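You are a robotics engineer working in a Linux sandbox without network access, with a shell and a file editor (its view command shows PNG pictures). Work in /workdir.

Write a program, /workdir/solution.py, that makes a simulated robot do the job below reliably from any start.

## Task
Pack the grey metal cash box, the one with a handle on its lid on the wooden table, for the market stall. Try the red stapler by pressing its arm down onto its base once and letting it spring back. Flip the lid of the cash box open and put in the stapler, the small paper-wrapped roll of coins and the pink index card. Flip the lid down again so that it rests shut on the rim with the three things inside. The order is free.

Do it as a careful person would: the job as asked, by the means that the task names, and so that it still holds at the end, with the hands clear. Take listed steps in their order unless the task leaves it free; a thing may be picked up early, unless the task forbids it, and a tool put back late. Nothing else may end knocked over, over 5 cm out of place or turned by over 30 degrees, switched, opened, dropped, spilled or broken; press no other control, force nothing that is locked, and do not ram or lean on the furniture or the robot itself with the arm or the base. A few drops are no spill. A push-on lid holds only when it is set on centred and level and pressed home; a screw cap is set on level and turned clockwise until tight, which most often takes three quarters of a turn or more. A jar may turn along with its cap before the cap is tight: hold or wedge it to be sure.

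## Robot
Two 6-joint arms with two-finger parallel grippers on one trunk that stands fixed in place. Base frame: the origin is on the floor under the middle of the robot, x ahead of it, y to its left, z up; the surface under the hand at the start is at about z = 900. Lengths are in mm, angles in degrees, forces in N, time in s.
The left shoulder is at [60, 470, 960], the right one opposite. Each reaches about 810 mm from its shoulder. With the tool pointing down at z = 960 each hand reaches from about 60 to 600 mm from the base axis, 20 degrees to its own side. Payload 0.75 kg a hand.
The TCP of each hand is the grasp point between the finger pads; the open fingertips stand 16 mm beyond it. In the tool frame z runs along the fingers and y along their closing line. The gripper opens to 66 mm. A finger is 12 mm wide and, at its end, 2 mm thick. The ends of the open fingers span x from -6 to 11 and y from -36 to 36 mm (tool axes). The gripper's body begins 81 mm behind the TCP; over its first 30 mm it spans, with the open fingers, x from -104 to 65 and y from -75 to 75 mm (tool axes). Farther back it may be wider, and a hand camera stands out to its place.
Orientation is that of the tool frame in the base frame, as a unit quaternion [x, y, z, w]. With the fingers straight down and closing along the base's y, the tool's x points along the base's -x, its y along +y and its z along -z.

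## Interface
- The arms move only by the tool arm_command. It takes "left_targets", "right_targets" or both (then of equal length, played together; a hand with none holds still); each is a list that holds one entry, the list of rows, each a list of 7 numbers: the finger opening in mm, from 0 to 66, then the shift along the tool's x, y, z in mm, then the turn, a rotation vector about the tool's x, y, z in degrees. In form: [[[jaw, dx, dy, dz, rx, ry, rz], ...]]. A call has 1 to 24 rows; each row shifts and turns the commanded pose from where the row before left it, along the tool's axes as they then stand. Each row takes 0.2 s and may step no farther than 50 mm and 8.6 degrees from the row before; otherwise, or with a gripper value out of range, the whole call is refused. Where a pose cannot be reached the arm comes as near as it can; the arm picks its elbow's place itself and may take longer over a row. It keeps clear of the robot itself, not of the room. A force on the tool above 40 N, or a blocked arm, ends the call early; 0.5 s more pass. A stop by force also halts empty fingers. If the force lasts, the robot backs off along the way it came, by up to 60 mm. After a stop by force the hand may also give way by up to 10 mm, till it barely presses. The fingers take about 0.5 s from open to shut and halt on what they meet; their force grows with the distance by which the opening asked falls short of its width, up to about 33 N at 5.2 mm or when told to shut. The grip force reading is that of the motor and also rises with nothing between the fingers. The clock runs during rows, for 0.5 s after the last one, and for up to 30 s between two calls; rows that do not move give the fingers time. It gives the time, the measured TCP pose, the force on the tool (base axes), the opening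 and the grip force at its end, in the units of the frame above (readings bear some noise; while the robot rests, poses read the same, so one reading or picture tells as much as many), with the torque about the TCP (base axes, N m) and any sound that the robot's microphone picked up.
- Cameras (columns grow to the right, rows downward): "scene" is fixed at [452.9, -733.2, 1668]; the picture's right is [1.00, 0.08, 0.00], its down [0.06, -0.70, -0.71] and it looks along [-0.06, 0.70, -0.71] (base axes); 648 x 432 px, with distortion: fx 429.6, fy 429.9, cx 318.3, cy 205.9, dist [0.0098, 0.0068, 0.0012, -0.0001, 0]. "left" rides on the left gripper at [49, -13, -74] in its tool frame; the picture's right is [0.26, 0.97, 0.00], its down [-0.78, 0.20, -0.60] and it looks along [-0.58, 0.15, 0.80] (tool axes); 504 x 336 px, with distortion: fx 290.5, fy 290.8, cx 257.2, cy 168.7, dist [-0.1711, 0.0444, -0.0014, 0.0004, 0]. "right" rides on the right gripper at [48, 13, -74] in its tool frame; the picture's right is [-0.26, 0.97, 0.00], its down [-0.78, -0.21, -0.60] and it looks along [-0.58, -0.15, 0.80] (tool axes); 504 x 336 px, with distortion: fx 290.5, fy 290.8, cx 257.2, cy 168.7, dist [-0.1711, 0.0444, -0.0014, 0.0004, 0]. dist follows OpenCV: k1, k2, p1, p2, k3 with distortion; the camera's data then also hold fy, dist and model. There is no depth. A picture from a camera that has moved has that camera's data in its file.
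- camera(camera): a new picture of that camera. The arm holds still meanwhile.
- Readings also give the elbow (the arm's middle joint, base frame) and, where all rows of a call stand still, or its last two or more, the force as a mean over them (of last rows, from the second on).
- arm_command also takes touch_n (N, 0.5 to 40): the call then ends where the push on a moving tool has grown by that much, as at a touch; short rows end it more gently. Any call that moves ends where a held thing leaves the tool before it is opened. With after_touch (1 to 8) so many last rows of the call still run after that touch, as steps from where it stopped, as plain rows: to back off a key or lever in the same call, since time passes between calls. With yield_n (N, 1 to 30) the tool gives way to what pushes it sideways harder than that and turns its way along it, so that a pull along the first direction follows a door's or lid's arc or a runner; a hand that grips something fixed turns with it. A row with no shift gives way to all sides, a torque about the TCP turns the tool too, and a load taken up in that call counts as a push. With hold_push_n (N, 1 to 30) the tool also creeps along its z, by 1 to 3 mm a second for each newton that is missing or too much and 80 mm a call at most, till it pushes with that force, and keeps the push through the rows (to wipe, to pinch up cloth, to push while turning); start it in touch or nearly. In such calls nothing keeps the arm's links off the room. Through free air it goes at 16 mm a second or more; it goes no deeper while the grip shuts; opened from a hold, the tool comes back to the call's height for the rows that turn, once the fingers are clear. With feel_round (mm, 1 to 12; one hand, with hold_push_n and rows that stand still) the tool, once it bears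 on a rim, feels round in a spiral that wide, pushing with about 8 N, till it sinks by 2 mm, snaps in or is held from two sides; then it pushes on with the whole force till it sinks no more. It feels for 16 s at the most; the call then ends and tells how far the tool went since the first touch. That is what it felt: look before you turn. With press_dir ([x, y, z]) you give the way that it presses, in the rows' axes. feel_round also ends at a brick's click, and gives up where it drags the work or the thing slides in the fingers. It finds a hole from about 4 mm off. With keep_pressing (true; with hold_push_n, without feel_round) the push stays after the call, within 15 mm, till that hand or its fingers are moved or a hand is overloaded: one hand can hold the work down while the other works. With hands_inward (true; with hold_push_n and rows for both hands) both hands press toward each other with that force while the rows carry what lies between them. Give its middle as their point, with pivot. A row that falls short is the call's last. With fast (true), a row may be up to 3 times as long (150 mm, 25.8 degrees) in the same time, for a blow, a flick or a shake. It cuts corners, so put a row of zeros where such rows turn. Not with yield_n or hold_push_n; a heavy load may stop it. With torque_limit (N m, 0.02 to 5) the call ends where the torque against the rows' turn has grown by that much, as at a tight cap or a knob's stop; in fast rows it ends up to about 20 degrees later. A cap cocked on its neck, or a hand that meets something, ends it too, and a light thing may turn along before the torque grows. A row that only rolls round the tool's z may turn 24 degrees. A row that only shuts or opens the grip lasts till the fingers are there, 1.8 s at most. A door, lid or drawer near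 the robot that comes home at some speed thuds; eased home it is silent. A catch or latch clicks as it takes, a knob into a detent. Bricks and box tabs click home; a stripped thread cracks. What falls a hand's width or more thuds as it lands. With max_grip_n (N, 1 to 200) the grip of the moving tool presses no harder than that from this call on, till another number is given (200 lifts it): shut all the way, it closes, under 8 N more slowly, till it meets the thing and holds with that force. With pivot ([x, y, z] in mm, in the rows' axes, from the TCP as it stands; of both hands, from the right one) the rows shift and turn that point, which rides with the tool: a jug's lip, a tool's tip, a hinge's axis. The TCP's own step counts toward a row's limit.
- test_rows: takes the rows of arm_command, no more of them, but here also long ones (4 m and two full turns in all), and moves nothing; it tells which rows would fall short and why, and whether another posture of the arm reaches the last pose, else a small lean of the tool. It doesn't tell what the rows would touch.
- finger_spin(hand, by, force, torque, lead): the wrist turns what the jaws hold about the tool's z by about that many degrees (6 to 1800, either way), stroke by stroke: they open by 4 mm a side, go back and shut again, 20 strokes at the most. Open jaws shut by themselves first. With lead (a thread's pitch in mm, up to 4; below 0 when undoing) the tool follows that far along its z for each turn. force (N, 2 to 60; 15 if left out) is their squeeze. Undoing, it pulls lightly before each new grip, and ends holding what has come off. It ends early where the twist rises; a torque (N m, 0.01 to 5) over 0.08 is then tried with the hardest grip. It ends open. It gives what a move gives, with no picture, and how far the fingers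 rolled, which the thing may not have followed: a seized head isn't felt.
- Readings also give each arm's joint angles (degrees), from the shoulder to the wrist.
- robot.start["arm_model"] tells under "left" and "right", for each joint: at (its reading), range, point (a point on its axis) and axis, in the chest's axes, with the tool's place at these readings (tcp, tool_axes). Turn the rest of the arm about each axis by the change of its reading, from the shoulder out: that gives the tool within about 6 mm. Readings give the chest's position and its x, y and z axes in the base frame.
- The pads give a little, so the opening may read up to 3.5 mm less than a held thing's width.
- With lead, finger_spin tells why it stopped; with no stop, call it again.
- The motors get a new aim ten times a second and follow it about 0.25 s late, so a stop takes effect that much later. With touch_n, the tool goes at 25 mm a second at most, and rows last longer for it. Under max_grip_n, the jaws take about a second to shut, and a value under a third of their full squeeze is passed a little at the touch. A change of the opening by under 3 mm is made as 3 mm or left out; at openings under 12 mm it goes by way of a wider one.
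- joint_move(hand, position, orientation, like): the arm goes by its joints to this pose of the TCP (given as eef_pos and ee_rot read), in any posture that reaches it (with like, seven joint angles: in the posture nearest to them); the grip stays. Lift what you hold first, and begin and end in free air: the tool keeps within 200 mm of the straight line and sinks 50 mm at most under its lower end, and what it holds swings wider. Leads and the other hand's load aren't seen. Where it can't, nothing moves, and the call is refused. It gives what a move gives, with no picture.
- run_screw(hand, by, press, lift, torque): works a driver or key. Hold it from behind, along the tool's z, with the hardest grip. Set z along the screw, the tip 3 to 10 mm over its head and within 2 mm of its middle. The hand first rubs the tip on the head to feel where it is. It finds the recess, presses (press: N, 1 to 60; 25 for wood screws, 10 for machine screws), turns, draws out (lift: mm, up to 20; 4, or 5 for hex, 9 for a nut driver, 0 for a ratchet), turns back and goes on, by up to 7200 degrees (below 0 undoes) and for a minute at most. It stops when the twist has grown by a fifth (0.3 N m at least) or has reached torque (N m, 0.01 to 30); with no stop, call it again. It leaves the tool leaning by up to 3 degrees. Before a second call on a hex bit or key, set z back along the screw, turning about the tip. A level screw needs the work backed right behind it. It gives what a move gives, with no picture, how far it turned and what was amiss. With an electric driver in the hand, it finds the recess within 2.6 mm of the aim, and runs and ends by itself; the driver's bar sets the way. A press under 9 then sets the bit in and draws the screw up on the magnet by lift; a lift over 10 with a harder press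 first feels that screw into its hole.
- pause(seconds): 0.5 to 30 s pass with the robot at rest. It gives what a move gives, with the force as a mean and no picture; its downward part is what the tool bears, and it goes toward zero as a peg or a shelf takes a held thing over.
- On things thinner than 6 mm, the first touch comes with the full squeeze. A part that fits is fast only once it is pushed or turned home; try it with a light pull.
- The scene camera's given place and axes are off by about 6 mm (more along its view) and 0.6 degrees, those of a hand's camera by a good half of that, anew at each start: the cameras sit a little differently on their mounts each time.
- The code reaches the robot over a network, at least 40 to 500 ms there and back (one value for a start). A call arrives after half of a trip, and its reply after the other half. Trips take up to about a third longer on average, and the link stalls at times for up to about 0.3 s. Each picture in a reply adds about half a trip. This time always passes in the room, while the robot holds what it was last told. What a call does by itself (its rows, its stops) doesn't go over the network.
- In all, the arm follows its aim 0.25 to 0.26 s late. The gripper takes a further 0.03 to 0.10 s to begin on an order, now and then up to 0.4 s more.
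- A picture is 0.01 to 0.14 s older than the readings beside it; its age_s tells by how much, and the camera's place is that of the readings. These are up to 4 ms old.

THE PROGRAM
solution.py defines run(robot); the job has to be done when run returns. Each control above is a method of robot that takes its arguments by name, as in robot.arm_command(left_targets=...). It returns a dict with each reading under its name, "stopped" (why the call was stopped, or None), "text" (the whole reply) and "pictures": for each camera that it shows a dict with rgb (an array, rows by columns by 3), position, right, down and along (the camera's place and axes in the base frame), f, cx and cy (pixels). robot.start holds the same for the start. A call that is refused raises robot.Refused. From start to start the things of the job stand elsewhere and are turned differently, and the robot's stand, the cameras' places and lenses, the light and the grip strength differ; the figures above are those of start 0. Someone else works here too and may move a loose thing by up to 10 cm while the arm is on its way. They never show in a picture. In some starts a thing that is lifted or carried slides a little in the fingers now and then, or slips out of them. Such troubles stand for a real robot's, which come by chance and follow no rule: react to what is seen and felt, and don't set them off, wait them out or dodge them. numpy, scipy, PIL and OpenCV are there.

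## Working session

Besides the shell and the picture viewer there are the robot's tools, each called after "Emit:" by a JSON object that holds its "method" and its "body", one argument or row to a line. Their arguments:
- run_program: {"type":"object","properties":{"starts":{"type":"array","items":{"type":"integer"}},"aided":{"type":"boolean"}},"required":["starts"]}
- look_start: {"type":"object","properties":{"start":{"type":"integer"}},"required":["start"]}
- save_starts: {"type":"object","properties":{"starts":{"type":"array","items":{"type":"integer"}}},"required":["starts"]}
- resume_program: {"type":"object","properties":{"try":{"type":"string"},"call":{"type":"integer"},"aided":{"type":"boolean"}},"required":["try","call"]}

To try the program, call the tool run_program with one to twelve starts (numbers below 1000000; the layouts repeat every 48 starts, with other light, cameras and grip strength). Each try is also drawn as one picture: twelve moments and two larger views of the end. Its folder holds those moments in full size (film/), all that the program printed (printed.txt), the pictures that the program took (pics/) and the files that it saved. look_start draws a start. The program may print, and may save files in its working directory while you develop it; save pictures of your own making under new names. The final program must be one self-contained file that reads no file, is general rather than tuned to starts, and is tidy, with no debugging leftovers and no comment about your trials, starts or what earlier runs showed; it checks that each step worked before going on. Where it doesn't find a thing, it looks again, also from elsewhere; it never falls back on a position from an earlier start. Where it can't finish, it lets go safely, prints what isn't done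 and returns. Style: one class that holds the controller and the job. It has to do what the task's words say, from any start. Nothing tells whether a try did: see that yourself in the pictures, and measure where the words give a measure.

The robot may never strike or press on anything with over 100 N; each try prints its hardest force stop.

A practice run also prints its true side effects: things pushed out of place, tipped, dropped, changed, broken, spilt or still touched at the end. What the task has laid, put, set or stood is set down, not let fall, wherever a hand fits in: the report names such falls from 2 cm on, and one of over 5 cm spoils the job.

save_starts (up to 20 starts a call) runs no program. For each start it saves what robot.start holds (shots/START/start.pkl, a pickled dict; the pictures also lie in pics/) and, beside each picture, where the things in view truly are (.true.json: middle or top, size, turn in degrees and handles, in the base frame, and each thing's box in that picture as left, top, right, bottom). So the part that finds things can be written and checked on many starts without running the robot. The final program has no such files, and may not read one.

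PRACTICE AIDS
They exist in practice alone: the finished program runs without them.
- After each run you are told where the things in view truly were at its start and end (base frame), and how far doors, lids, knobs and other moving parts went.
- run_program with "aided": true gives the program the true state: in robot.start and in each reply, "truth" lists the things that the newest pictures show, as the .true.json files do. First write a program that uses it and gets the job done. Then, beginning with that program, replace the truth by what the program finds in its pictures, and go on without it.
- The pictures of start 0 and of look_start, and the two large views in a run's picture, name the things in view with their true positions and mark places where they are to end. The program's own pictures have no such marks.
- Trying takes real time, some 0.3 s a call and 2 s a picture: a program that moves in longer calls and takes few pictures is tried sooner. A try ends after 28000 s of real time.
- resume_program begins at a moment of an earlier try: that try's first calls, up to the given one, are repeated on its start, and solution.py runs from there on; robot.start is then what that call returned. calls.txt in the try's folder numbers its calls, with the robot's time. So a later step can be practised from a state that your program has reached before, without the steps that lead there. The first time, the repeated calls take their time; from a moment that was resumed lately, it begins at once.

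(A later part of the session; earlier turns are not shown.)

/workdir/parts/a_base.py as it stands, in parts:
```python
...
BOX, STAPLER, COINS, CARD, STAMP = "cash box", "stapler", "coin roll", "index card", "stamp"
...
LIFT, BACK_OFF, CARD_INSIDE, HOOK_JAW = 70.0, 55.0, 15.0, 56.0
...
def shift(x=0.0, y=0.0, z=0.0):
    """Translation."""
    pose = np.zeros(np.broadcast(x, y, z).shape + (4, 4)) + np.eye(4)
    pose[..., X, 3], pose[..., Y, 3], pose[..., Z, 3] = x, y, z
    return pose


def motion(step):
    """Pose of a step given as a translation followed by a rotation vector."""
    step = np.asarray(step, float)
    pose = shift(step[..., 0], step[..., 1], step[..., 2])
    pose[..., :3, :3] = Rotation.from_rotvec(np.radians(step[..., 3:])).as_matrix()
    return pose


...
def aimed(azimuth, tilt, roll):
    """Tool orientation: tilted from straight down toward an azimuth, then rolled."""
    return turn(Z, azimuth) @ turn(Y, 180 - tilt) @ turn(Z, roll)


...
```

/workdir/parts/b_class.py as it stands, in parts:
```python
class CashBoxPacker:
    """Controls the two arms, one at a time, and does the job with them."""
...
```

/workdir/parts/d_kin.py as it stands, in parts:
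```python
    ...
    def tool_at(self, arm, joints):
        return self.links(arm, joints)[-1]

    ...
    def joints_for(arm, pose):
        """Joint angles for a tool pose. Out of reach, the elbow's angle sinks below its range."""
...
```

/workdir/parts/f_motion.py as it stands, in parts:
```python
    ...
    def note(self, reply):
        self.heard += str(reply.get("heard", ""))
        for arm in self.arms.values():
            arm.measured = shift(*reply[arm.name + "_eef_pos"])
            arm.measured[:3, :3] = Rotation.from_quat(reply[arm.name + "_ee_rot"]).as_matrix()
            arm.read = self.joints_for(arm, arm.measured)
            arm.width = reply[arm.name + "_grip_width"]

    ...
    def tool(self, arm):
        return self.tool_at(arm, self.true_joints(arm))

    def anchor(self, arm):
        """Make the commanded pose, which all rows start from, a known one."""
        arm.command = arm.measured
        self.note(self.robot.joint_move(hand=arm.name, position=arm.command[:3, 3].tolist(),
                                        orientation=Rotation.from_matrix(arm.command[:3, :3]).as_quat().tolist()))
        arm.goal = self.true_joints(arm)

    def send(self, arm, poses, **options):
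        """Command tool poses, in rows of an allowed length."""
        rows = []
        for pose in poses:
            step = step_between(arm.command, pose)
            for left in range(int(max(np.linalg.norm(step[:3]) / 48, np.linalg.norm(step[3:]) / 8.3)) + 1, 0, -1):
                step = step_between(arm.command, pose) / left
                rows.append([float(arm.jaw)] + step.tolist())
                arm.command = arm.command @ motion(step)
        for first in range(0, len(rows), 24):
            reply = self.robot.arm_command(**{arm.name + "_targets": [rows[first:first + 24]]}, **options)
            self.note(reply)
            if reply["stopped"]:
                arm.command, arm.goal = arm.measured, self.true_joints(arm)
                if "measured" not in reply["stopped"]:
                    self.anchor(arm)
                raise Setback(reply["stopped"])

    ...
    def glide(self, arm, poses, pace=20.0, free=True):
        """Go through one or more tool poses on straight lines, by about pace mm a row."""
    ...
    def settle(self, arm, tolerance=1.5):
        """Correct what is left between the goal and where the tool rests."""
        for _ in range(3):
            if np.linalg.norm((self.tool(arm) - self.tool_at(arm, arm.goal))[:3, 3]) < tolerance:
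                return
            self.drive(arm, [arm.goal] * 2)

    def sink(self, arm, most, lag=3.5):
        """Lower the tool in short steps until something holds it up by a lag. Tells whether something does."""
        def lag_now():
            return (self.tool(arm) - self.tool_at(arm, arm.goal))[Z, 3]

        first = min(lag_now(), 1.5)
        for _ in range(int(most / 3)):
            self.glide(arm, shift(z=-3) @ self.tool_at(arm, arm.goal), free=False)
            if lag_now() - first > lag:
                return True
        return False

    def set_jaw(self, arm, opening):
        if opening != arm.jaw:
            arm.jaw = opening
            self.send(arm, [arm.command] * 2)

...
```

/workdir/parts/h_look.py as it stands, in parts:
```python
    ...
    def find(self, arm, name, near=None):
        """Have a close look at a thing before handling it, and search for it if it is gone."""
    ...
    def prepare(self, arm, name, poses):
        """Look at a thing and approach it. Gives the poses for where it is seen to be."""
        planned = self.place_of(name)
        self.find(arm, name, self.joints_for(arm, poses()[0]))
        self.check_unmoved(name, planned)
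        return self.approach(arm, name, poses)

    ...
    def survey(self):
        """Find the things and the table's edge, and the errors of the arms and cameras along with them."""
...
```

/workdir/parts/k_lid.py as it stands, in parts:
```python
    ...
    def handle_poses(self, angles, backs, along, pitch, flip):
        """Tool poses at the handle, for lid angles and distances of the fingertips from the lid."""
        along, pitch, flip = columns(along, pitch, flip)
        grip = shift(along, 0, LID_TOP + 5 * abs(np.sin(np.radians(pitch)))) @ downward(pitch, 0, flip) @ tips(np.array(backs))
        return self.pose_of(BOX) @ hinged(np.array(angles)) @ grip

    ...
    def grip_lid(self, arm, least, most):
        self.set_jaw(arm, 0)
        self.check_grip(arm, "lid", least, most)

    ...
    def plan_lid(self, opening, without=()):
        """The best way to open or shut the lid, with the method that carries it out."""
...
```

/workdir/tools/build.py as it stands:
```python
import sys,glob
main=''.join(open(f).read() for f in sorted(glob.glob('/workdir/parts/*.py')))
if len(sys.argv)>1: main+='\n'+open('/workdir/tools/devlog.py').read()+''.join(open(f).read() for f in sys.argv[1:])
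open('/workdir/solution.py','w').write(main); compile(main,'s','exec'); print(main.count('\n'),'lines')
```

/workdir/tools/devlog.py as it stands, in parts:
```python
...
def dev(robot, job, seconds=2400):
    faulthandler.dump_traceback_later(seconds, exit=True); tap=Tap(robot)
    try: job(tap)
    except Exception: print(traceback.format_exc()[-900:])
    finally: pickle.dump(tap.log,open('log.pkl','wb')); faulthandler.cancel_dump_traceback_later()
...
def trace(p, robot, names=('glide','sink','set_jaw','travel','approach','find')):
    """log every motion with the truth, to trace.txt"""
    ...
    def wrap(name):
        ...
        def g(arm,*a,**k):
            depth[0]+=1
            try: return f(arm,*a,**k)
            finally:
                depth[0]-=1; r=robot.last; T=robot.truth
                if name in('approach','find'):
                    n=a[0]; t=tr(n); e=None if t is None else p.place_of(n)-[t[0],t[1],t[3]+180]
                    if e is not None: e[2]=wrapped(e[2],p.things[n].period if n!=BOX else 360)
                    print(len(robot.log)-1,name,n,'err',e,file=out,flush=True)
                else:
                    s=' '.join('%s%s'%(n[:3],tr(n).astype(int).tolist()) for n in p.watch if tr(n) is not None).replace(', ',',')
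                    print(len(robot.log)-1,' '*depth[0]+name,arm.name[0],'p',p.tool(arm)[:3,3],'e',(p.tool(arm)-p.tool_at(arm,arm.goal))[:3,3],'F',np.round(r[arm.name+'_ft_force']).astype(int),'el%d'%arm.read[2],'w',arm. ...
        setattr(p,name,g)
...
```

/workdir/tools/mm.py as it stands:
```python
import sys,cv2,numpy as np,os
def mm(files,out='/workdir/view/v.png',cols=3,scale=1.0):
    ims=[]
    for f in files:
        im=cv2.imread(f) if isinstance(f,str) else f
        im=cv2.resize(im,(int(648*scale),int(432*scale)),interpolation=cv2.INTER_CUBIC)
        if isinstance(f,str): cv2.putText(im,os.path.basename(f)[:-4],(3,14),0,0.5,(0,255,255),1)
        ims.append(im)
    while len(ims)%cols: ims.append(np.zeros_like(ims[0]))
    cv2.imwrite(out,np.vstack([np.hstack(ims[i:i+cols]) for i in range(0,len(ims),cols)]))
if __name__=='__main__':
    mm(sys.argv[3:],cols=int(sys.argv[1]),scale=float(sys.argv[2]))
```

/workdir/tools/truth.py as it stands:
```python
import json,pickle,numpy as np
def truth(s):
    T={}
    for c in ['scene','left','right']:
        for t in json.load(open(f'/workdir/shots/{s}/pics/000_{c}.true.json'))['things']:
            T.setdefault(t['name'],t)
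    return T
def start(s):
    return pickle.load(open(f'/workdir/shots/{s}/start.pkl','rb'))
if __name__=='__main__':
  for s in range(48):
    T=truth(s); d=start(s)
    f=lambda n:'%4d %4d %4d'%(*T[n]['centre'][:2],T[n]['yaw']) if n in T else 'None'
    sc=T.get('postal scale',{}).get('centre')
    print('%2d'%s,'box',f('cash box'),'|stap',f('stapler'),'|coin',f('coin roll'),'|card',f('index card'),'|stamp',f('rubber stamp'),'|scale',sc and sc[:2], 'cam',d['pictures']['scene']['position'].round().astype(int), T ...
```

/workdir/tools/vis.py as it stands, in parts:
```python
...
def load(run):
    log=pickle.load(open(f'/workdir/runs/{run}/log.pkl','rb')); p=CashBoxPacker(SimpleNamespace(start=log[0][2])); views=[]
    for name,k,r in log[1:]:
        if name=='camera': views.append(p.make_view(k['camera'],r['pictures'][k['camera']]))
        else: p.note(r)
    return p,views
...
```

View /workdir/view/v.png

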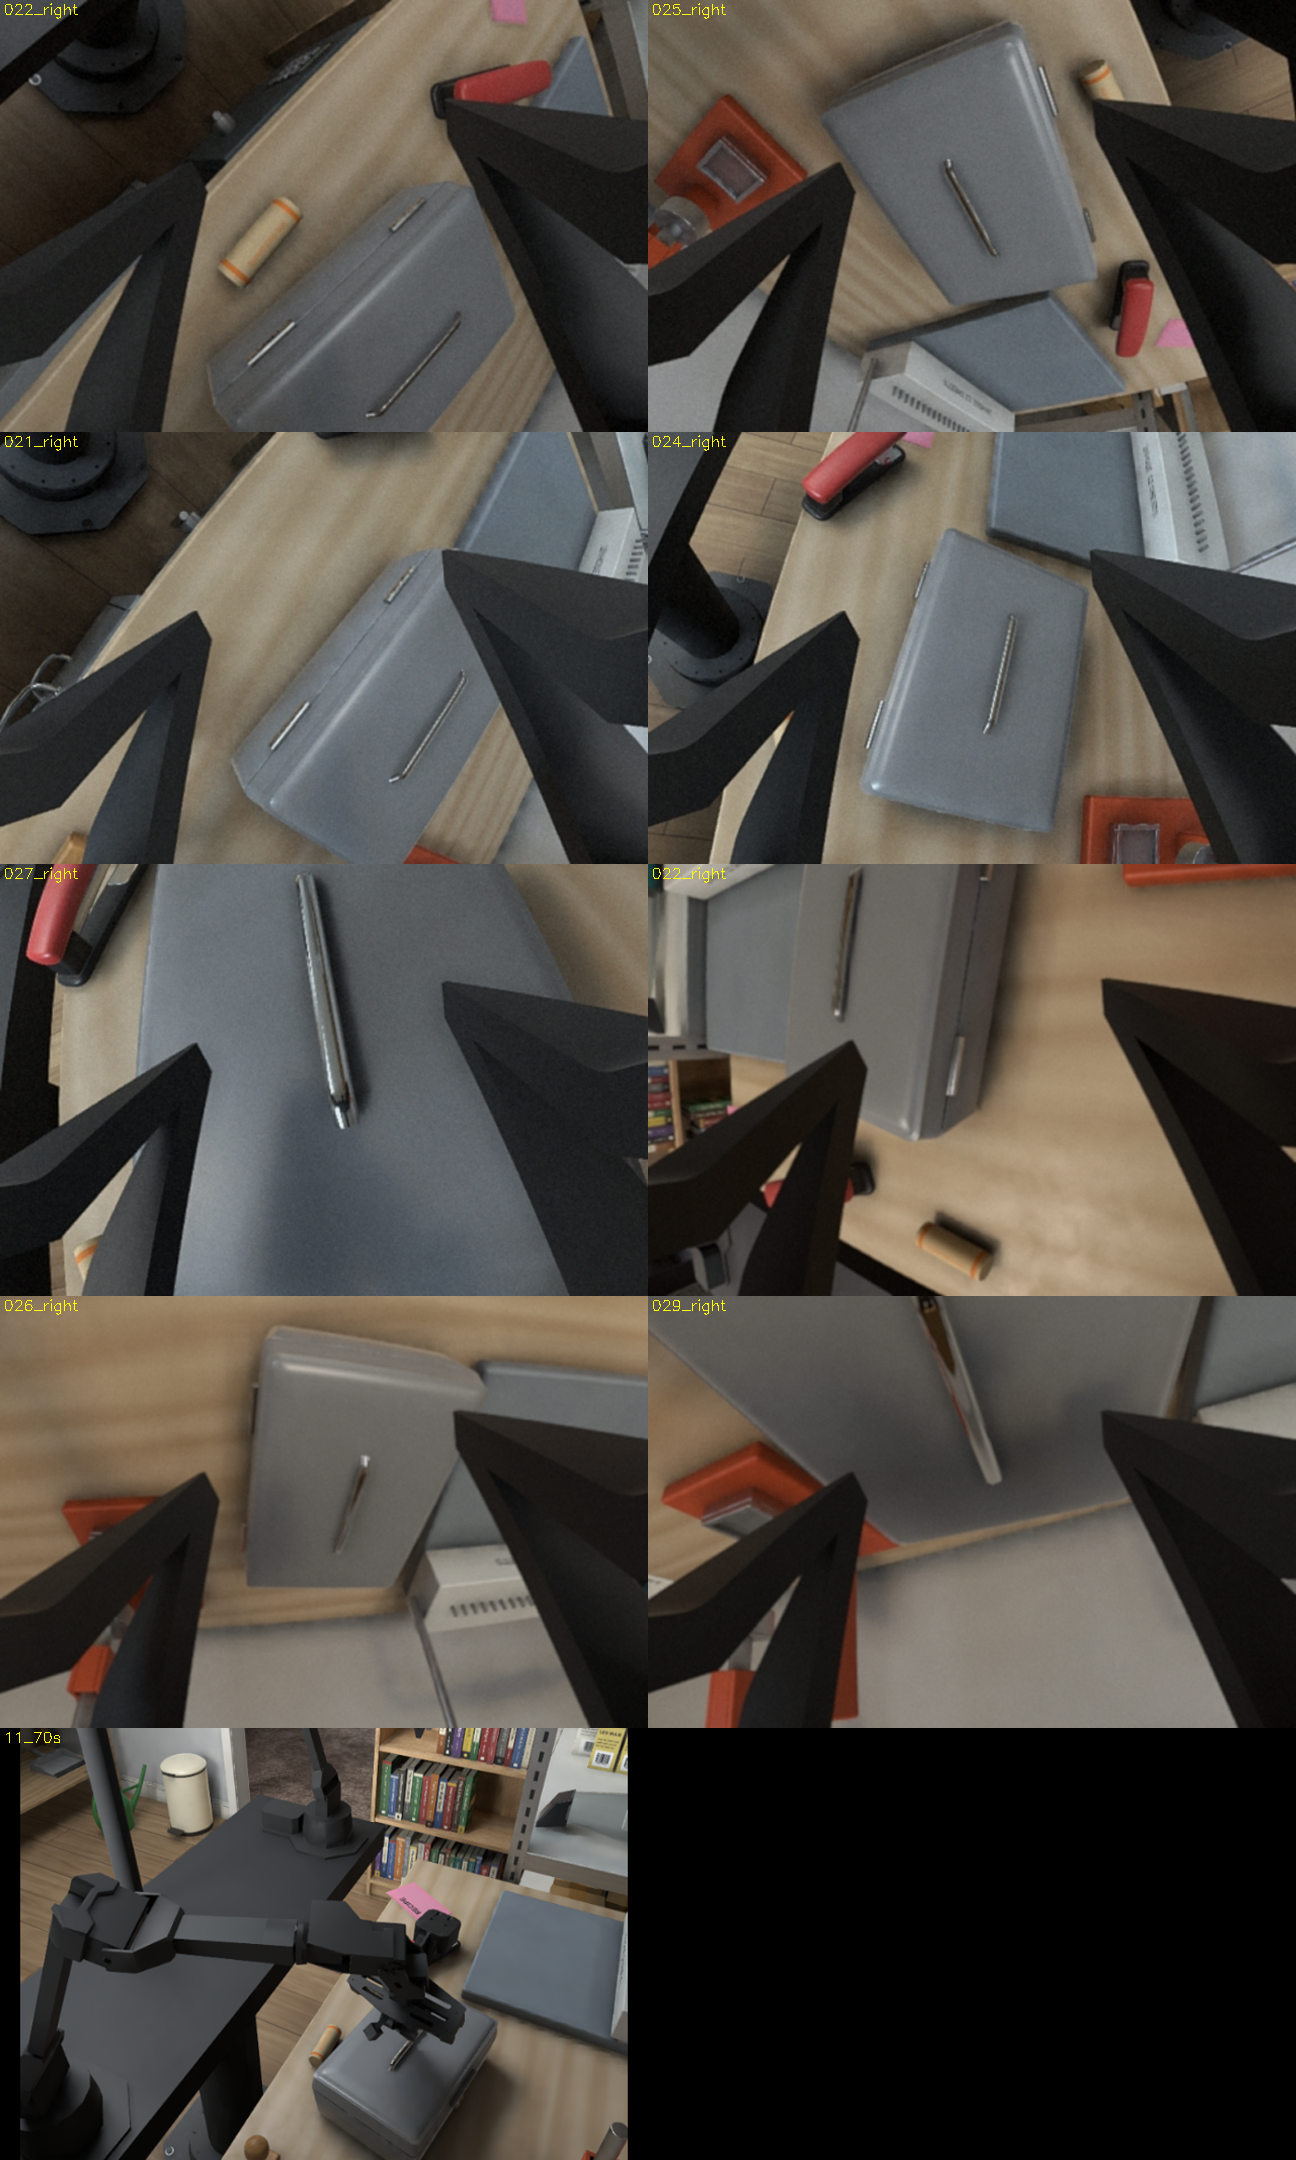

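```bash
cd /workdir/tools; cat > t_k.py <<'EOF'
from vis import *
def replay(run):
    log=pickle.load(open(f'/workdir/runs/{run}/log.pkl','rb')); p=CashBoxPacker(SimpleNamespace(start=log[0][2])); cmd={}; out=[]
    for i,(name,k,r) in enumerate(log):
        if name in('camera','start'): continue
        p.note(r)
        for h,a in p.arms.items():
            if name=='joint_move' and k['hand']==h:
                cmd[h]=shift(*k['position']); cmd[h][:3,:3]=Rotation.from_quat(k['orientation']).as_matrix()
            elif h+'_targets' in k:
                for w in k[h+'_targets'][0]: cmd[h]=cmd[h]@motion(w[1:])
                if r['stopped']: cmd[h]=a.measured; continue
                T=p.tool_at(a,a.read); J=np.array([np.r_[(p.tool_at(a,a.read+1e-3*e)[:3,3]-T[:3,3])/1e3,Rotation.from_matrix(p.tool_at(a,a.read+1e-3*e)[:3,:3]@T[:3,:3].T).as_rotvec()]/np.radians(1e-3) for e in np.eye(6)])
                out.append((i,h,p.joints_for(a,cmd[h])-a.read,-J@np.r_[r[h+'_ft_force'],r[h+'_torque']],J,a.read,r))
    return out
if __name__=='__main__':
  np.set_printoptions(precision=2)
  R=sum((replay(f'014_start{s}') for s in (13,8,22,7)),[])+replay('013_start0')+replay('013_start12')
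  D=np.array([r[2] for r in R]); T=np.array([r[3] for r in R])
  for j in range(6):
    c=np.polyfit(D[:,j],T[:,j],1); print(j,c,np.std(T[:,j]-np.polyval(c,D[:,j])),np.percentile(T[:,j],[5,50,95]))
  for r in replay('014_start8')[8:]: print(r[0],r[2],r[3],'dz/dq',r[4][:,2])
EOF
python3 t_k.py; python3 mm.py 3 .8 ../runs/014_start8/film/{09,10,11}*
```

```text
0 [1.77 0.15] 1.3495167868227111 [-2.18  0.2   3.01]
1 [0.93 0.94] 1.8037824432295766 [-3.24  0.18  2.79]
2 [6.67 2.16] 2.047002518003814 [-4.61  1.64  6.52]
3 [ 0.19 -0.11] 0.6373803569640608 [-0.96 -0.03  1.1 ]
4 [-0.05  0.36] 2.397170775482588 [-3.39  0.3   4.76]
5 [0.09 0.02] 0.04791896158068365 [-0.07  0.01  0.1 ]
18 [-0.32 -0.03 -0.9   0.59  0.32  0.11] [-2.89 -0.5  -4.45  1.27 -3.38  0.01] dz/dq [ 0.   -0.42 -0.33  0.16 -0.04  0.  ]
20 [-0.04 -0.48  0.31  0.64 -0.32  0.05] [ 0.34  2.48  2.49 -0.95  0.26  0.06] dz/dq [ 0.   -0.51 -0.32  0.16  0.03  0.  ]
21 [ 0.29 -2.64  0.27  0.39 -0.21  0.19] [ 3.83 -1.8   3.46 -0.61  4.04  0.01] dz/dq [ 0.   -0.51 -0.33  0.16  0.02  0.  ]
23 [ 0.25 -2.4   0.07  0.41 -0.07  0.11] [ 4.36 -1.26  4.05 -0.78  4.08  0.03] dz/dq [ 0.   -0.51 -0.33  0.16  0.02  0.  ]
24 [ 0.15 -0.14 -1.26  0.48 -0.12  0.3 ] [-3.06  0.02 -4.45  1.44 -4.09  0.09] dz/dq [ 0.   -0.53 -0.33  0.16  0.02  0.  ]
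25 [-0.11 -0.55 -0.53  0.33 -0.21  0.11] [-3.68 -0.31 -4.58  1.23 -3.41 -0.02] dz/dq [ 0.   -0.53 -0.34  0.16  0.02  0.  ]
26 [ 0.   -2.1  -0.32  0.26 -0.05 -0.07] [ 2.75 -1.81  2.92 -0.72  3.5  -0.02] dz/dq [ 0.   -0.53 -0.34  0.16  0.02  0.  ]
27 [ 0.3  -0.17 -1.05  0.22 -0.06  0.14] [-3.27 -0.45 -4.68  1.35 -3.65 -0.04] dz/dq [ 0.   -0.53 -0.33  0.16  0.02  0.  ]
28 [ 0.06 -0.26  0.18  0.45 -0.07 -0.28] [ 0.8   2.8   2.6  -1.16  0.3  -0.08] dz/dq [ 0.   -0.53 -0.33  0.16  0.02  0.  ]
29 [-0.01 -0.18  0.03  0.65 -0.05 -0.46] [ 0.26  2.79  2.19 -0.85  0.01  0.01] dz/dq [ 0.   -0.53 -0.33  0.16  0.02  0.  ]
30 [ 0.02 -0.23  0.13  0.14 -0.27 -0.  ] [ 0.53  3.31  2.16 -0.81 -0.3   0.05] dz/dq [ 0.   -0.53 -0.33  0.16  0.03  0.  ]
31 [ 0.02 -0.09  0.27 -0.11 -0.35  0.01] [ 0.8   4.67  4.21 -1.72  0.46  0.05] dz/dq [ 0.   -0.53 -0.33  0.16  0.03  0.  ]
32 [ 0.01  0.17  0.33 -0.25 -0.31 -0.27] [ 1.58  5.08  4.23 -1.65  0.36 -0.01] dz/dq [ 0.   -0.53 -0.33  0.16  0.03  0.  ]
33 [ 0.07  0.12  0.38 -0.36 -0.08 -0.22] [ 1.21  5.48  4.4  -1.95  0.67  0.01] dz/dq [ 0.   -0.53 -0.33  0.16  0.03  0.  ]
34 [ 0.56 -3.74 -0.22  0.99 -0.26 -0.3 ] [ 4.55 -5.77  2.38  0.01  4.57 -0.05] dz/dq [ 0.   -0.52 -0.35  0.15  0.02  0.  ]
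35 [ 0.06 -1.03 -0.41  0.77  1.25  0.14] [0.29 0.2  0.41 0.07 0.84 0.16] dz/dq [ 0.   -0.45 -0.37  0.05  0.19  0.  ]
36 [ 0.   -0.85 -0.52  0.69  1.16  0.4 ] [ 0.42 -0.07  0.95 -0.02  0.72  0.16] dz/dq [ 0.   -0.45 -0.37  0.05  0.19  0.  ]
37 [-0.42 -0.14 -0.53  0.8   0.78  1.19] [-1.64  1.03 -0.32  0.81  0.06  0.3 ] dz/dq [ 0.   -0.45 -0.37  0.05  0.19  0.  ]
38 [ 0.04 -1.8   0.07  0.03 -0.09  0.16] [ 0.85 -3.8   0.52 -0.54  2.15 -0.03] dz/dq [ 0.   -0.4  -0.35  0.06  0.19  0.  ]
39 [ 0.1  -1.82  0.04  0.16 -0.16  0.05] [ 0.54 -3.66  0.57 -0.39  1.95  0.01] dz/dq [ 0.   -0.4  -0.35  0.06  0.19  0.  ]
40 [ 0.4  -0.95 -0.78  0.49 -0.81 -0.36] [-0.05 -2.82 -3.33  0.82  0.06 -0.07] dz/dq [ 0.   -0.31 -0.45  0.12  0.02  0.  ]
```

View /workdir/view/v.png

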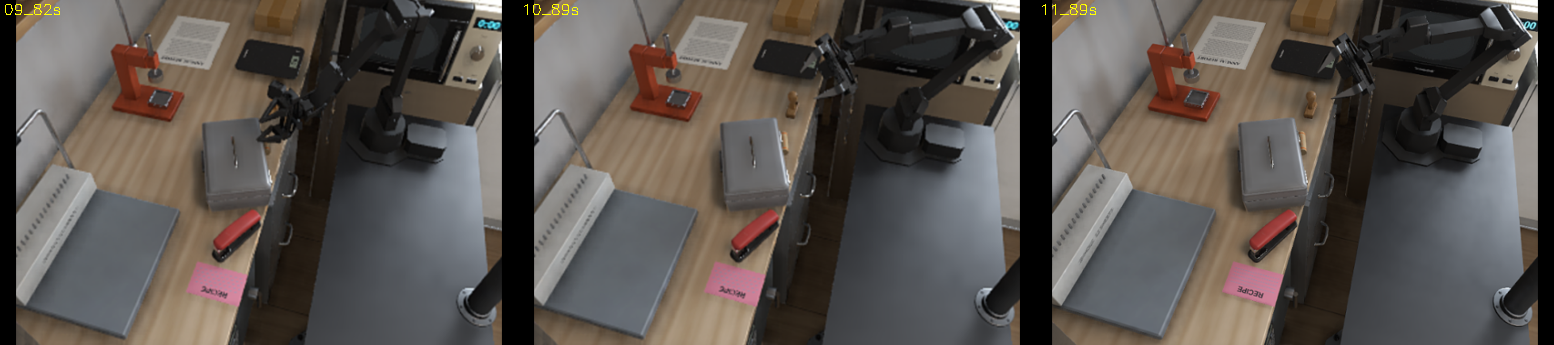

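```bash
cd /workdir; python3 - <<'EOF'
f='parts/f_motion.py'; s=open(f).read(); i=s.index('    def sink('); j=s.index('    def set_jaw')
s=s[:i]+'''    def sink(self, arm, most, lag=5.0):
        """Lower the tool in short steps until something holds it up by a lag. Tells whether something does."""
        for _ in range(int(most / 3)):
            before = self.tool(arm)[Z, 3]
            goal = shift(z=-3) @ self.tool_at(arm, arm.goal)
            self.glide(arm, goal, free=False)
            height = self.tool(arm)[Z, 3]
            if height - goal[Z, 3] > lag and before - height < 1.5:
                return True
        return False

'''+s[j:]; open(f,'w').write(s)
EOF
cat > exp/f3.py <<'EOF'
def job(robot):
    p=CashBoxPacker(robot); trace(p,robot); W=(STAPLER,COINS)
    for a in p.arms.values(): p.anchor(a)
    p.survey()
    for _ in range(3):
        try:
            q=p.plan_lid(True); arm=q.arm; hook=q.method==p.lift_by_lip
            poses=p.prepare(arm,BOX,partial(p.hook_poses,*q.values) if hook else lambda: p.handle_poses([0,0],[40,0],*q.values)); break
        except Setback as e: print(e); p.find(arm,BOX)
    print(q.method.__name__,arm.name,q.values)
    if hook:
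        p.set_jaw(arm,HOOK_JAW); p.glide(arm,poses[1]@shift(z=-16)); p.settle(arm,1.0); p.glide(arm,poses[1],5,False)
    else:
        p.set_jaw(arm,26); p.glide(arm,shift(z=10)@poses[1]); p.sink(arm,24); p.grip_lid(arm,5,14)
    P=p.tool(arm); print('call',len(robot.log)-1); out=[]
    for h in range(4,52,4):
        p.glide(arm,shift(z=h)@P,free=False); T=robot.truth; b=T['cash box']
        out.append('%d:%.0f,%.1f,%d/%d'%(h,p.tool(arm)[2,3]-P[2,3],T['cash box lid']['now'],b['centre'][2]-926,b['tilt']))
        if T['cash box lid']['now']>4: break
    print(' '.join(out))
def run(robot): dev(robot,job,1500)
EOF
python3 tools/build.py exp/f3.py
```

```text
1461 lines
```

Emit:
{"method": "run_program", "body": {
  "starts": [8,13,22,16,29,40,34,10],
  "aided": true
}}

```text
start 8: the program ran to its end; ended at 74 s after 42 calls; force stops 0; side effects: cash box lid is still touched; picture: runs/015_start8/film.png
truly, at the start (base frame, mm): stapler arm middle [386.0, 20.0, 941.0], turned to -0.0 degrees (shut 0.0, open 9.0); cash box lid middle [555.0, -199.0, 976.0], turned to -0.0 degrees (shut 0.0, open 105.0); stapler middle [387.0, 21.0, 916.0], turned -119.0 degrees; cash box middle [553.0, -199.0, 926.0], turned 82.0 degrees; coin roll middle [392.0, -288.0, 912.0], turned 108.0 degrees; index card middle [400.0, 140.0, 901.0], turned 0.0 degrees; rubber stamp middle [400.0, -430.0, 939.0], turned 90.0 degrees; postal scale tare button middle [384.0, -715.0, 919.0], slid to -0.0 (shut 0.0, open 2.0); postal scale middle [470.0, -660.0, 909.0], turned -90.0 degrees; microwave door middle [56.0, -758.0, 1001.0], turned to 0.0 degrees (shut 0.0, open 100.0)
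truly, at the end (base frame, mm): stapler arm middle [386.0, 20.0, 941.0], turned to -0.0 degrees (shut 0.0, open 9.0); cash box lid middle [555.0, -200.0, 991.0], turned to 0.2 degrees (shut 0.0, open 105.0); stapler middle [387.0, 21.0, 916.0], turned -119.0 degrees; cash box middle [552.0, -200.0, 941.0], turned 82.0 degrees; coin roll middle [392.0, -288.0, 912.0], turned 108.0 degrees; index card middle [400.0, 140.0, 901.0], turned 0.0 degrees; badge press ram middle [755.0, -360.0, 1046.0], slid to -0.0 (shut 0.0, open 75.0); rubber stamp middle [400.0, -430.0, 939.0], turned 90.0 degrees; badge press middle [800.0, -360.0, 995.0], turned -90.0 degrees; badge press hand lever middle [841.0, -390.0, 1213.0], turned to -0.0 degrees (shut 0.0, open 85.0); binding punch middle [725.0, 150.0, 942.0], turned -90.0 degrees
truly, parts that move: stapler arm turns from 0 (shut) to 9 (open) degrees: -0 at the start, -0 to -0 on the way, -0 at the end; cash box lid turns from 0 (shut) to 105 (open) degrees: -0 at the start, -0 to 0.2 on the way, 0.2 at the end; postal scale tare button slides from 0 (shut) to 2 (open) mm: -0 at the start, -0 to -0 on the way, -0 at the end; microwave door turns from 0 (shut) to 100 (open) degrees: 0 at the start, 0 to 0 on the way, 0 at the end; badge press ram slides from 0 (shut) to 75 (open) mm: -0 at the start, -0 to -0 on the way, -0 at the end; badge press hand lever turns from 0 (shut) to 85 (open) degrees: -0 at the start, -0 to -0 on the way, -0 at the end
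lift_by_handle right [ 2.2 57.7  0.4]
call 30
4:-0,0.0,1/0 8:-0,0.0,1/0 12:-0,0.0,1/0 16:0,0.1,1/0 20:1,0.1,1/0 24:1,0.1,1/0 28:2,0.2,3/1 32:4,0.2,4/1 36:7,0.2,7/1 40:9,0.2,10/1 44:11,0.2,12/2 48:14,0.2,15/2

start 13: the program ran to its end; ended at 94 s after 46 calls; force stops 0; side effects: cash box lid is still touched; picture: runs/015_start13/film.png
truly, at the start (base frame, mm): stapler arm middle [468.0, 66.0, 941.0], turned to -0.0 degrees (shut 0.0, open 9.0); cash box lid middle [524.0, -211.0, 976.0], turned to -0.0 degrees (shut 0.0, open 105.0); stapler middle [469.0, 67.0, 916.0], turned -116.0 degrees; cash box middle [522.0, -211.0, 926.0], turned 79.0 degrees; coin roll middle [389.0, -213.0, 912.0], turned 90.0 degrees; index card middle [398.0, 215.0, 901.0], turned 147.0 degrees; rubber stamp middle [400.0, -430.0, 939.0], turned 90.0 degrees; postal scale tare button middle [384.0, -715.0, 919.0], slid to -0.0 (shut 0.0, open 2.0); postal scale middle [470.0, -660.0, 909.0], turned -90.0 degrees; microwave door middle [56.0, -758.0, 1001.0], turned to 0.0 degrees (shut 0.0, open 100.0)
truly, at the end (base frame, mm): stapler arm middle [468.0, 66.0, 941.0], turned to -0.0 degrees (shut 0.0, open 9.0); cash box lid middle [520.0, -213.0, 1022.0], turned to 0.2 degrees (shut 0.0, open 105.0); stapler middle [469.0, 67.0, 916.0], turned -116.0 degrees; cash box middle [518.0, -213.0, 972.0], turned 79.0 degrees; coin roll middle [389.0, -213.0, 912.0], turned 90.0 degrees; index card middle [398.0, 215.0, 901.0], turned 147.0 degrees; rubber stamp middle [400.0, -430.0, 939.0], turned 90.0 degrees; badge press ram middle [755.0, -360.0, 1046.0], slid to -0.0 (shut 0.0, open 75.0); badge press middle [800.0, -360.0, 995.0], turned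 -90.0 degrees; badge press hand lever middle [841.0, -390.0, 1213.0], turned to -0.0 degrees (shut 0.0, open 85.0)
truly, parts that move: stapler arm turns from 0 (shut) to 9 (open) degrees: -0 at the start, -0 to -0 on the way, -0 at the end; cash box lid turns from 0 (shut) to 105 (open) degrees: -0 at the start, -0 to 0.2 on the way, 0.2 at the end; postal scale tare button slides from 0 (shut) to 2 (open) mm: -0 at the start, -0 to -0 on the way, -0 at the end; microwave door turns from 0 (shut) to 100 (open) degrees: 0 at the start, 0 to 0 on the way, 0 at the end; badge press ram slides from 0 (shut) to 75 (open) mm: -0 at the start, -0 to -0 on the way, -0 at the end; badge press hand lever turns from 0 (shut) to 85 (open) degrees: -0 at the start, -0 to -0 on the way, -0 at the end
lift_by_handle right [ 1.4 21.   0.7]
call 34
4:1,0.2,1/0 8:4,0.2,4/0 12:7,0.2,7/0 16:11,0.2,12/0 20:15,0.2,15/1 24:18,0.2,18/1 28:24,0.2,24/0 32:27,0.2,27/1 36:33,0.2,33/0 40:37,0.2,37/0 44:40,0.2,40/0 48:46,0.2,46/0

start 22: the program ran to its end; ended at 100 s after 47 calls; force stops 0; side effects: cash box lid is still touched; picture: runs/015_start22/film.png
truly, at the start (base frame, mm): stapler arm middle [367.0, -149.0, 941.0], turned to -0.0 degrees (shut 0.0, open 9.0); cash box lid middle [607.0, -276.0, 976.0], turned to -0.0 degrees (shut 0.0, open 105.0); stapler middle [367.0, -148.0, 916.0], turned -70.0 degrees; cash box middle [607.0, -278.0, 926.0], turned 173.0 degrees; coin roll middle [358.0, -332.0, 912.0], turned -96.0 degrees; index card middle [349.0, 98.0, 901.0], turned 6.0 degrees; rubber stamp middle [350.0, -576.0, 939.0], turned 90.0 degrees; bulb box middle [624.0, 735.0, 1005.0], turned -92.0 degrees
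truly, at the end (base frame, mm): stapler arm middle [367.0, -149.0, 941.0], turned to -0.0 degrees (shut 0.0, open 9.0); cash box lid middle [603.0, -278.0, 1019.0], turned to 0.1 degrees (shut 0.0, open 105.0); stapler middle [367.0, -148.0, 916.0], turned -70.0 degrees; cash box middle [603.0, -280.0, 969.0], turned 172.0 degrees; coin roll middle [358.0, -332.0, 912.0], turned -96.0 degrees; index card middle [349.0, 98.0, 901.0], turned 6.0 degrees; badge press ram middle [705.0, -506.0, 1046.0], slid to -0.0 (shut 0.0, open 75.0); badge press middle [750.0, -506.0, 995.0], turned -90.0 degrees; binding punch middle [675.0, 4.0, 942.0], turned -90.0 degrees; badge press hand lever middle [791.0, -536.0, 1213.0], turned to -0.0 degrees (shut 0.0, open 85.0); binding punch punch lever middle [809.0, 4.0, 1138.0], turned to -0.0 degrees (shut 0.0, open 70.0); rubber stamp middle [350.0, -576.0, 939.0], turned 90.0 degrees; thread spool middle [755.0, -255.0, 1443.0], turned -93.0 degrees; thread spool middle [756.0, -296.0, 1443.0], turned -92.0 degrees; thread spool middle [750.0, -336.0, 1443.0], turned -88.0 degrees; thread spool middle [797.0, -296.0, 1443.0], turned -93.0 degrees
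truly, parts that move: stapler arm turns from 0 (shut) to 9 (open) degrees: -0 at the start, -0 to -0 on the way, -0 at the end; cash box lid turns from 0 (shut) to 105 (open) degrees: -0 at the start, -0 to 0.1 on the way, 0.1 at the end; hand vacuum power button slides from 0 (shut) to 2 (open) mm: -0 at the start, -0 to -0 on the way, -0 at the end; badge press ram slides from 0 (shut) to 75 (open) mm: -0 at the start, -0 to -0 on the way, -0 at the end; badge press hand lever turns from 0 (shut) to 85 (open) degrees: -0 at the start, -0 to -0 on the way, -0 at the end; binding punch punch lever turns from 0 (shut) to 70 (open) degrees: -0 at the start, -0 to -0 on the way, -0 at the end
lift_by_handle right [  0.  -25.9   0.4]
call 35
4:1,0.0,1/0 8:3,0.1,3/0 12:5,0.1,4/0 16:9,0.1,8/0 20:13,0.1,12/0 24:18,0.1,18/0 28:22,0.1,21/0 32:23,0.1,22/0 36:29,0.1,29/0 40:33,0.1,33/0 44:38,0.1,38/0 48:43,0.1,43/0

start 16: the program ran to its end; ended at 77 s after 42 calls; force stops 0; side effects: cash box lid is still touched; picture: runs/015_start16/film.png
truly, at the start (base frame, mm): stapler arm middle [331.0, -25.0, 941.0], turned to -0.0 degrees (shut 0.0, open 9.0); cash box lid middle [573.0, -194.0, 976.0], turned to -0.0 degrees (shut 0.0, open 105.0); stapler middle [331.0, -24.0, 916.0], turned -80.0 degrees; cash box middle [573.0, -196.0, 926.0], turned -174.0 degrees; coin roll middle [331.0, -316.0, 912.0], turned 98.0 degrees; index card middle [388.0, 156.0, 901.0], turned 101.0 degrees; rubber stamp middle [350.0, -478.0, 939.0], turned 90.0 degrees; badge press ram middle [705.0, -408.0, 1046.0], slid to -0.0 (shut 0.0, open 75.0); postal scale middle [420.0, -810.0, 909.0], turned -90.0 degrees
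truly, at the end (base frame, mm): stapler arm middle [331.0, -25.0, 941.0], turned to -0.0 degrees (shut 0.0, open 9.0); cash box lid middle [570.0, -196.0, 1015.0], turned to 0.1 degrees (shut 0.0, open 105.0); stapler middle [331.0, -24.0, 916.0], turned -80.0 degrees; cash box middle [570.0, -199.0, 965.0], turned -173.0 degrees; coin roll middle [331.0, -316.0, 912.0], turned 98.0 degrees; index card middle [388.0, 156.0, 901.0], turned 101.0 degrees; badge press ram middle [705.0, -408.0, 1046.0], slid to -0.0 (shut 0.0, open 75.0); badge press middle [750.0, -408.0, 995.0], turned -90.0 degrees; binding punch middle [675.0, 102.0, 942.0], turned -90.0 degrees; badge press hand lever middle [791.0, -438.0, 1213.0], turned to -0.0 degrees (shut 0.0, open 85.0); binding punch punch lever middle [809.0, 102.0, 1138.0], turned to -0.0 degrees (shut 0.0, open 70.0)
truly, parts that move: stapler arm turns from 0 (shut) to 9 (open) degrees: -0 at the start, -0 to -0 on the way, -0 at the end; cash box lid turns from 0 (shut) to 105 (open) degrees: -0 at the start, -0 to 0.1 on the way, 0.1 at the end; badge press ram slides from 0 (shut) to 75 (open) mm: -0 at the start, -0 to -0 on the way, -0 at the end; hand vacuum power button slides from 0 (shut) to 2 (open) mm: -0 at the start, -0 to -0 on the way, -0 at the end; badge press hand lever turns from 0 (shut) to 85 (open) degrees: -0 at the start, -0 to -0 on the way, -0 at the end; binding punch punch lever turns from 0 (shut) to 70 (open) degrees: -0 at the start, -0 to -0 on the way, -0 at the end
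lift_by_handle right [ -0.7 -27.5   0. ]
call 30
4:0,0.1,1/0 8:1,0.1,1/0 12:4,0.1,4/0 16:6,0.1,6/0 20:9,0.1,9/0 24:14,0.1,14/0 28:16,0.1,16/0 32:23,0.1,23/0 36:26,0.1,26/0 40:30,0.1,30/0 44:35,0.1,35/0 48:39,0.1,39/0

start 29: the program ran to its end; ended at 133 s after 42 calls; force stops 0; side effects: none; picture: runs/015_start29/film.png
truly, at the start (base frame, mm): stapler arm middle [390.0, 169.0, 941.0], turned to -0.0 degrees (shut 0.0, open 9.0); cash box lid middle [532.0, -126.0, 976.0], turned to -0.0 degrees (shut 0.0, open 105.0); stapler middle [391.0, 168.0, 916.0], turned 143.0 degrees; cash box middle [534.0, -126.0, 926.0], turned -90.0 degrees; coin roll middle [354.0, -83.0, 912.0], turned 95.0 degrees; index card middle [421.0, 334.0, 901.0], turned -126.0 degrees; postal scale tare button middle [384.0, -665.0, 919.0], slid to -0.0 (shut 0.0, open 2.0); rubber stamp middle [400.0, -271.0, 939.0], turned 90.0 degrees; postal scale middle [470.0, -610.0, 909.0], turned -90.0 degrees; microwave door middle [56.0, -708.0, 1001.0], turned to 0.0 degrees (shut 0.0, open 100.0)
truly, at the end (base frame, mm): stapler arm middle [390.0, 169.0, 941.0], turned to -0.0 degrees (shut 0.0, open 9.0); cash box lid middle [532.0, -126.0, 976.0], turned to -0.0 degrees (shut 0.0, open 105.0); stapler middle [391.0, 168.0, 916.0], turned 143.0 degrees; cash box middle [534.0, -126.0, 926.0], turned -90.0 degrees; coin roll middle [354.0, -83.0, 912.0], turned 95.0 degrees; index card middle [421.0, 334.0, 901.0], turned -126.0 degrees; rubber stamp middle [400.0, -271.0, 939.0], turned 90.0 degrees; badge press ram middle [755.0, -201.0, 1046.0], slid to -0.0 (shut 0.0, open 75.0)
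truly, parts that move: stapler arm turns from 0 (shut) to 9 (open) degrees: -0 at the start, -0 to -0 on the way, -0 at the end; cash box lid turns from 0 (shut) to 105 (open) degrees: -0 at the start, -0 to -0 on the way, -0 at the end; postal scale tare button slides from 0 (shut) to 2 (open) mm: -0 at the start, -0 to -0 on the way, -0 at the end; microwave door turns from 0 (shut) to 100 (open) degrees: 0 at the start, 0 to 0 on the way, 0 at the end; badge press ram slides from 0 (shut) to 75 (open) mm: -0 at the start, -0 to -0 on the way, -0 at the end; badge press hand lever turns from 0 (shut) to 85 (open) degrees: -0 at the start, -0 to -0 on the way, -0 at the end
the cash box does not show where it was
the cash box does not show where it was
the cash box does not show where it was
lift_by_lip right [-0.9  2.5 15.3  0.1  5.5  0.1]
Traceback (most recent call last):
  File "solution.py", line 1411, in dev
    try: job(tap)
         ~~~^^^^^
  File "solution.py", line 1452, in job
    p.set_jaw(arm,HOOK_JAW); p.glide(arm,poses[1]@shift(z=-16)); p.settle(arm,1.0); p.glide(arm,poses[1],5,False)
                                         ^^^^^
UnboundLocalError: cannot access local variable 'poses' where it is not associated with a value

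start 40: the program ran to its end; ended at 118 s after 45 calls; force stops 0; side effects: none; picture: runs/015_start40/film.png
truly, at the start (base frame, mm): stapler arm middle [374.0, 110.0, 941.0], turned to -0.0 degrees (shut 0.0, open 9.0); cash box lid middle [503.0, -60.0, 976.0], turned to -0.0 degrees (shut 0.0, open 105.0); stapler middle [374.0, 111.0, 916.0], turned -87.0 degrees; cash box middle [505.0, -60.0, 926.0], turned -90.0 degrees; coin roll middle [358.0, -24.0, 912.0], turned 2.0 degrees; index card middle [416.0, 378.0, 901.0], turned 125.0 degrees; postal scale middle [420.0, -610.0, 909.0], turned -90.0 degrees; rubber stamp middle [350.0, -270.0, 939.0], turned 90.0 degrees; postal scale tare button middle [334.0, -665.0, 919.0], slid to -0.0 (shut 0.0, open 2.0); microwave door middle [6.0, -708.0, 1001.0], turned to 0.0 degrees (shut 0.0, open 100.0)
truly, at the end (base frame, mm): stapler arm middle [374.0, 110.0, 941.0], turned to -0.0 degrees (shut 0.0, open 9.0); cash box lid middle [503.0, -60.0, 976.0], turned to -0.0 degrees (shut 0.0, open 105.0); stapler middle [374.0, 111.0, 916.0], turned -87.0 degrees; cash box middle [505.0, -60.0, 926.0], turned -90.0 degrees; coin roll middle [358.0, -24.0, 912.0], turned 2.0 degrees; index card middle [416.0, 378.0, 901.0], turned 125.0 degrees; rubber stamp middle [350.0, -270.0, 939.0], turned 90.0 degrees; badge press ram middle [705.0, -200.0, 1046.0], slid to -0.0 (shut 0.0, open 75.0)
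truly, parts that move: stapler arm turns from 0 (shut) to 9 (open) degrees: -0 at the start, -0 to -0 on the way, -0 at the end; cash box lid turns from 0 (shut) to 105 (open) degrees: -0 at the start, -0 to -0 on the way, -0 at the end; postal scale tare button slides from 0 (shut) to 2 (open) mm: -0 at the start, -0 to -0 on the way, -0 at the end; microwave door turns from 0 (shut) to 100 (open) degrees: 0 at the start, 0 to 0 on the way, 0 at the end; binding punch punch lever turns from 0 (shut) to 70 (open) degrees: -0 at the start, -0 to -0 on the way, -0 at the end; badge press ram slides from 0 (shut) to 75 (open) mm: -0 at the start, -0 to -0 on the way, -0 at the end
the cash box does not show where it was
the cash box does not show where it was
the cash box does not show where it was
lift_by_lip right [-0.6  0.  15.   5.5  5.   0.4]
Traceback (most recent call last):
  File "solution.py", line 1411, in dev
    try: job(tap)
         ~~~^^^^^
  File "solution.py", line 1452, in job
    p.set_jaw(arm,HOOK_JAW); p.glide(arm,poses[1]@shift(z=-16)); p.settle(arm,1.0); p.glide(arm,poses[1],5,False)
                                         ^^^^^
UnboundLocalError: cannot access local variable 'poses' where it is not associated with a value

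start 34: the program ran to its end; ended at 71 s after 39 calls; force stops 0; side effects: none; picture: runs/015_start34/film.png
truly, at the start (base frame, mm): stapler arm middle [323.0, 40.0, 941.0], turned to -0.0 degrees (shut 0.0, open 9.0); cash box lid middle [523.0, -73.0, 976.0], turned to -0.0 degrees (shut 0.0, open 105.0); stapler middle [323.0, 39.0, 916.0], turned 70.0 degrees; cash box middle [523.0, -71.0, 926.0], turned -4.0 degrees; coin roll middle [321.0, -229.0, 912.0], turned -159.0 degrees; index card middle [385.0, 282.0, 901.0], turned 49.0 degrees; rubber stamp middle [350.0, -380.0, 939.0], turned 90.0 degrees; postal scale middle [420.0, -610.0, 909.0], turned -90.0 degrees; postal scale tare button middle [334.0, -665.0, 919.0], slid to -0.0 (shut 0.0, open 2.0); microwave door middle [6.0, -708.0, 1001.0], turned to 0.0 degrees (shut 0.0, open 100.0); badge press ram middle [705.0, -310.0, 1046.0], slid to -0.0 (shut 0.0, open 75.0)
truly, at the end (base frame, mm): stapler arm middle [323.0, 40.0, 941.0], turned to -0.0 degrees (shut 0.0, open 9.0); cash box lid middle [522.0, -68.0, 976.0], turned to -0.0 degrees (shut 0.0, open 105.0); stapler middle [323.0, 39.0, 916.0], turned 70.0 degrees; cash box middle [523.0, -66.0, 927.0], turned -4.0 degrees; coin roll middle [321.0, -229.0, 912.0], turned -159.0 degrees; index card middle [385.0, 282.0, 901.0], turned 49.0 degrees; badge press ram middle [705.0, -310.0, 1046.0], slid to -0.0 (shut 0.0, open 75.0); rubber stamp middle [350.0, -380.0, 939.0], turned 90.0 degrees; badge press middle [750.0, -310.0, 995.0], turned -90.0 degrees; badge press hand lever middle [791.0, -340.0, 1213.0], turned to -0.0 degrees (shut 0.0, open 85.0); binding punch middle [675.0, 200.0, 942.0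], turned -90.0 degrees
truly, parts that move: stapler arm turns from 0 (shut) to 9 (open) degrees: -0 at the start, -0 to -0 on the way, -0 at the end; cash box lid turns from 0 (shut) to 105 (open) degrees: -0 at the start, -0 to 0.1 on the way, -0 at the end; postal scale tare button slides from 0 (shut) to 2 (open) mm: -0 at the start, -0 to -0 on the way, -0 at the end; microwave door turns from 0 (shut) to 100 (open) degrees: 0 at the start, 0 to 0 on the way, 0 at the end; badge press ram slides from 0 (shut) to 75 (open) mm: -0 at the start, -0 to -0 on the way, -0 at the end; binding punch punch lever turns from 0 (shut) to 70 (open) degrees: -0 at the start, -0 to -0 on the way, -0 at the end; badge press hand lever turns from 0 (shut) to 85 (open) degrees: -0 at the start, -0 to -0 on the way, -0 at the end
lift_by_lip right [ 0.4  0.3 24.2 -6.   5.   0.8]
call 27
4:4,-0.0,1/0 8:6,0.0,1/0 12:6,0.0,1/0 16:7,0.1,1/0 20:9,0.1,1/1 24:12,0.1,3/2 28:16,0.1,4/3 32:22,0.1,7/5 36:38,-0.0,1/0 40:41,-0.0,1/0 44:46,-0.0,1/0 48:49,-0.0,1/0

start 10: the program ran to its end; ended at 74 s after 36 calls; force stops 0; side effects: none; picture: runs/015_start10/film.png
truly, at the start (base frame, mm): stapler arm middle [341.0, -30.0, 941.0], turned to -0.0 degrees (shut 0.0, open 9.0); cash box lid middle [569.0, -140.0, 976.0], turned to -0.0 degrees (shut 0.0, open 105.0); stapler middle [340.0, -29.0, 916.0], turned -45.0 degrees; cash box middle [569.0, -138.0, 926.0], turned 5.0 degrees; coin roll middle [399.0, -308.0, 912.0], turned 81.0 degrees; index card middle [375.0, 219.0, 901.0], turned 46.0 degrees; rubber stamp middle [350.0, -380.0, 939.0], turned 90.0 degrees; postal scale middle [420.0, -610.0, 909.0], turned -90.0 degrees; postal scale tare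 button middle [334.0, -665.0, 919.0], slid to -0.0 (shut 0.0, open 2.0); microwave door middle [6.0, -708.0, 1001.0], turned to 0.0 degrees (shut 0.0, open 100.0); badge press ram middle [705.0, -310.0, 1046.0], slid to -0.0 (shut 0.0, open 75.0)
truly, at the end (base frame, mm): stapler arm middle [341.0, -30.0, 941.0], turned to -0.0 degrees (shut 0.0, open 9.0); cash box lid middle [569.0, -138.0, 976.0], turned to -0.0 degrees (shut 0.0, open 105.0); stapler middle [340.0, -29.0, 916.0], turned -45.0 degrees; cash box middle [569.0, -136.0, 927.0], turned 5.0 degrees; coin roll middle [399.0, -308.0, 912.0], turned 81.0 degrees; index card middle [375.0, 219.0, 901.0], turned 46.0 degrees; badge press ram middle [705.0, -310.0, 1046.0], slid to -0.0 (shut 0.0, open 75.0); badge press middle [750.0, -310.0, 995.0], turned -90.0 degrees; rubber stamp middle [350.0, -380.0, 939.0], turned 90.0 degrees; badge press hand lever middle [791.0, -340.0, 1213.0], turned to -0.0 degrees (shut 0.0, open 85.0); postal scale middle [420.0, -610.0, 909.0], turned -90.0 degrees
truly, parts that move: stapler arm turns from 0 (shut) to 9 (open) degrees: -0 at the start, -0 to -0 on the way, -0 at the end; cash box lid turns from 0 (shut) to 105 (open) degrees: -0 at the start, -0 to 0.1 on the way, -0 at the end; postal scale tare button slides from 0 (shut) to 2 (open) mm: -0 at the start, -0 to -0 on the way, -0 at the end; microwave door turns from 0 (shut) to 100 (open) degrees: 0 at the start, 0 to 0 on the way, 0 at the end; badge press ram slides from 0 (shut) to 75 (open) mm: -0 at the start, -0 to -0 on the way, -0 at the end; binding punch punch lever turns from 0 (shut) to 70 (open) degrees: -0 at the start, -0 to -0 on the way, -0 at the end; badge press hand lever turns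 from 0 (shut) to 85 (open) degrees: -0 at the start, -0 to -0 on the way, -0 at the end
lift_by_lip right [  0.5  -1.7  24.1 -11.8   5.    0.7]
call 24
4:1,-0.0,0/0 8:10,0.0,1/0 12:10,0.0,1/0 16:10,0.0,1/0 20:11,0.1,1/0 24:13,0.1,1/1 28:17,0.1,3/2 32:34,-0.0,1/0 36:40,-0.0,1/0 40:43,-0.0,1/0 44:48,-0.0,1/0 48:51,-0.0,1/0
```

```bash
cd /workdir
cd runs; F=""; for s in 29 40 34 10; do F="$F $(ls 015_start$s/pics/*_right.png | tail -1)"; done; python3 ../tools/mm.py 2 1.15 $F
```

```text
(no output)
```

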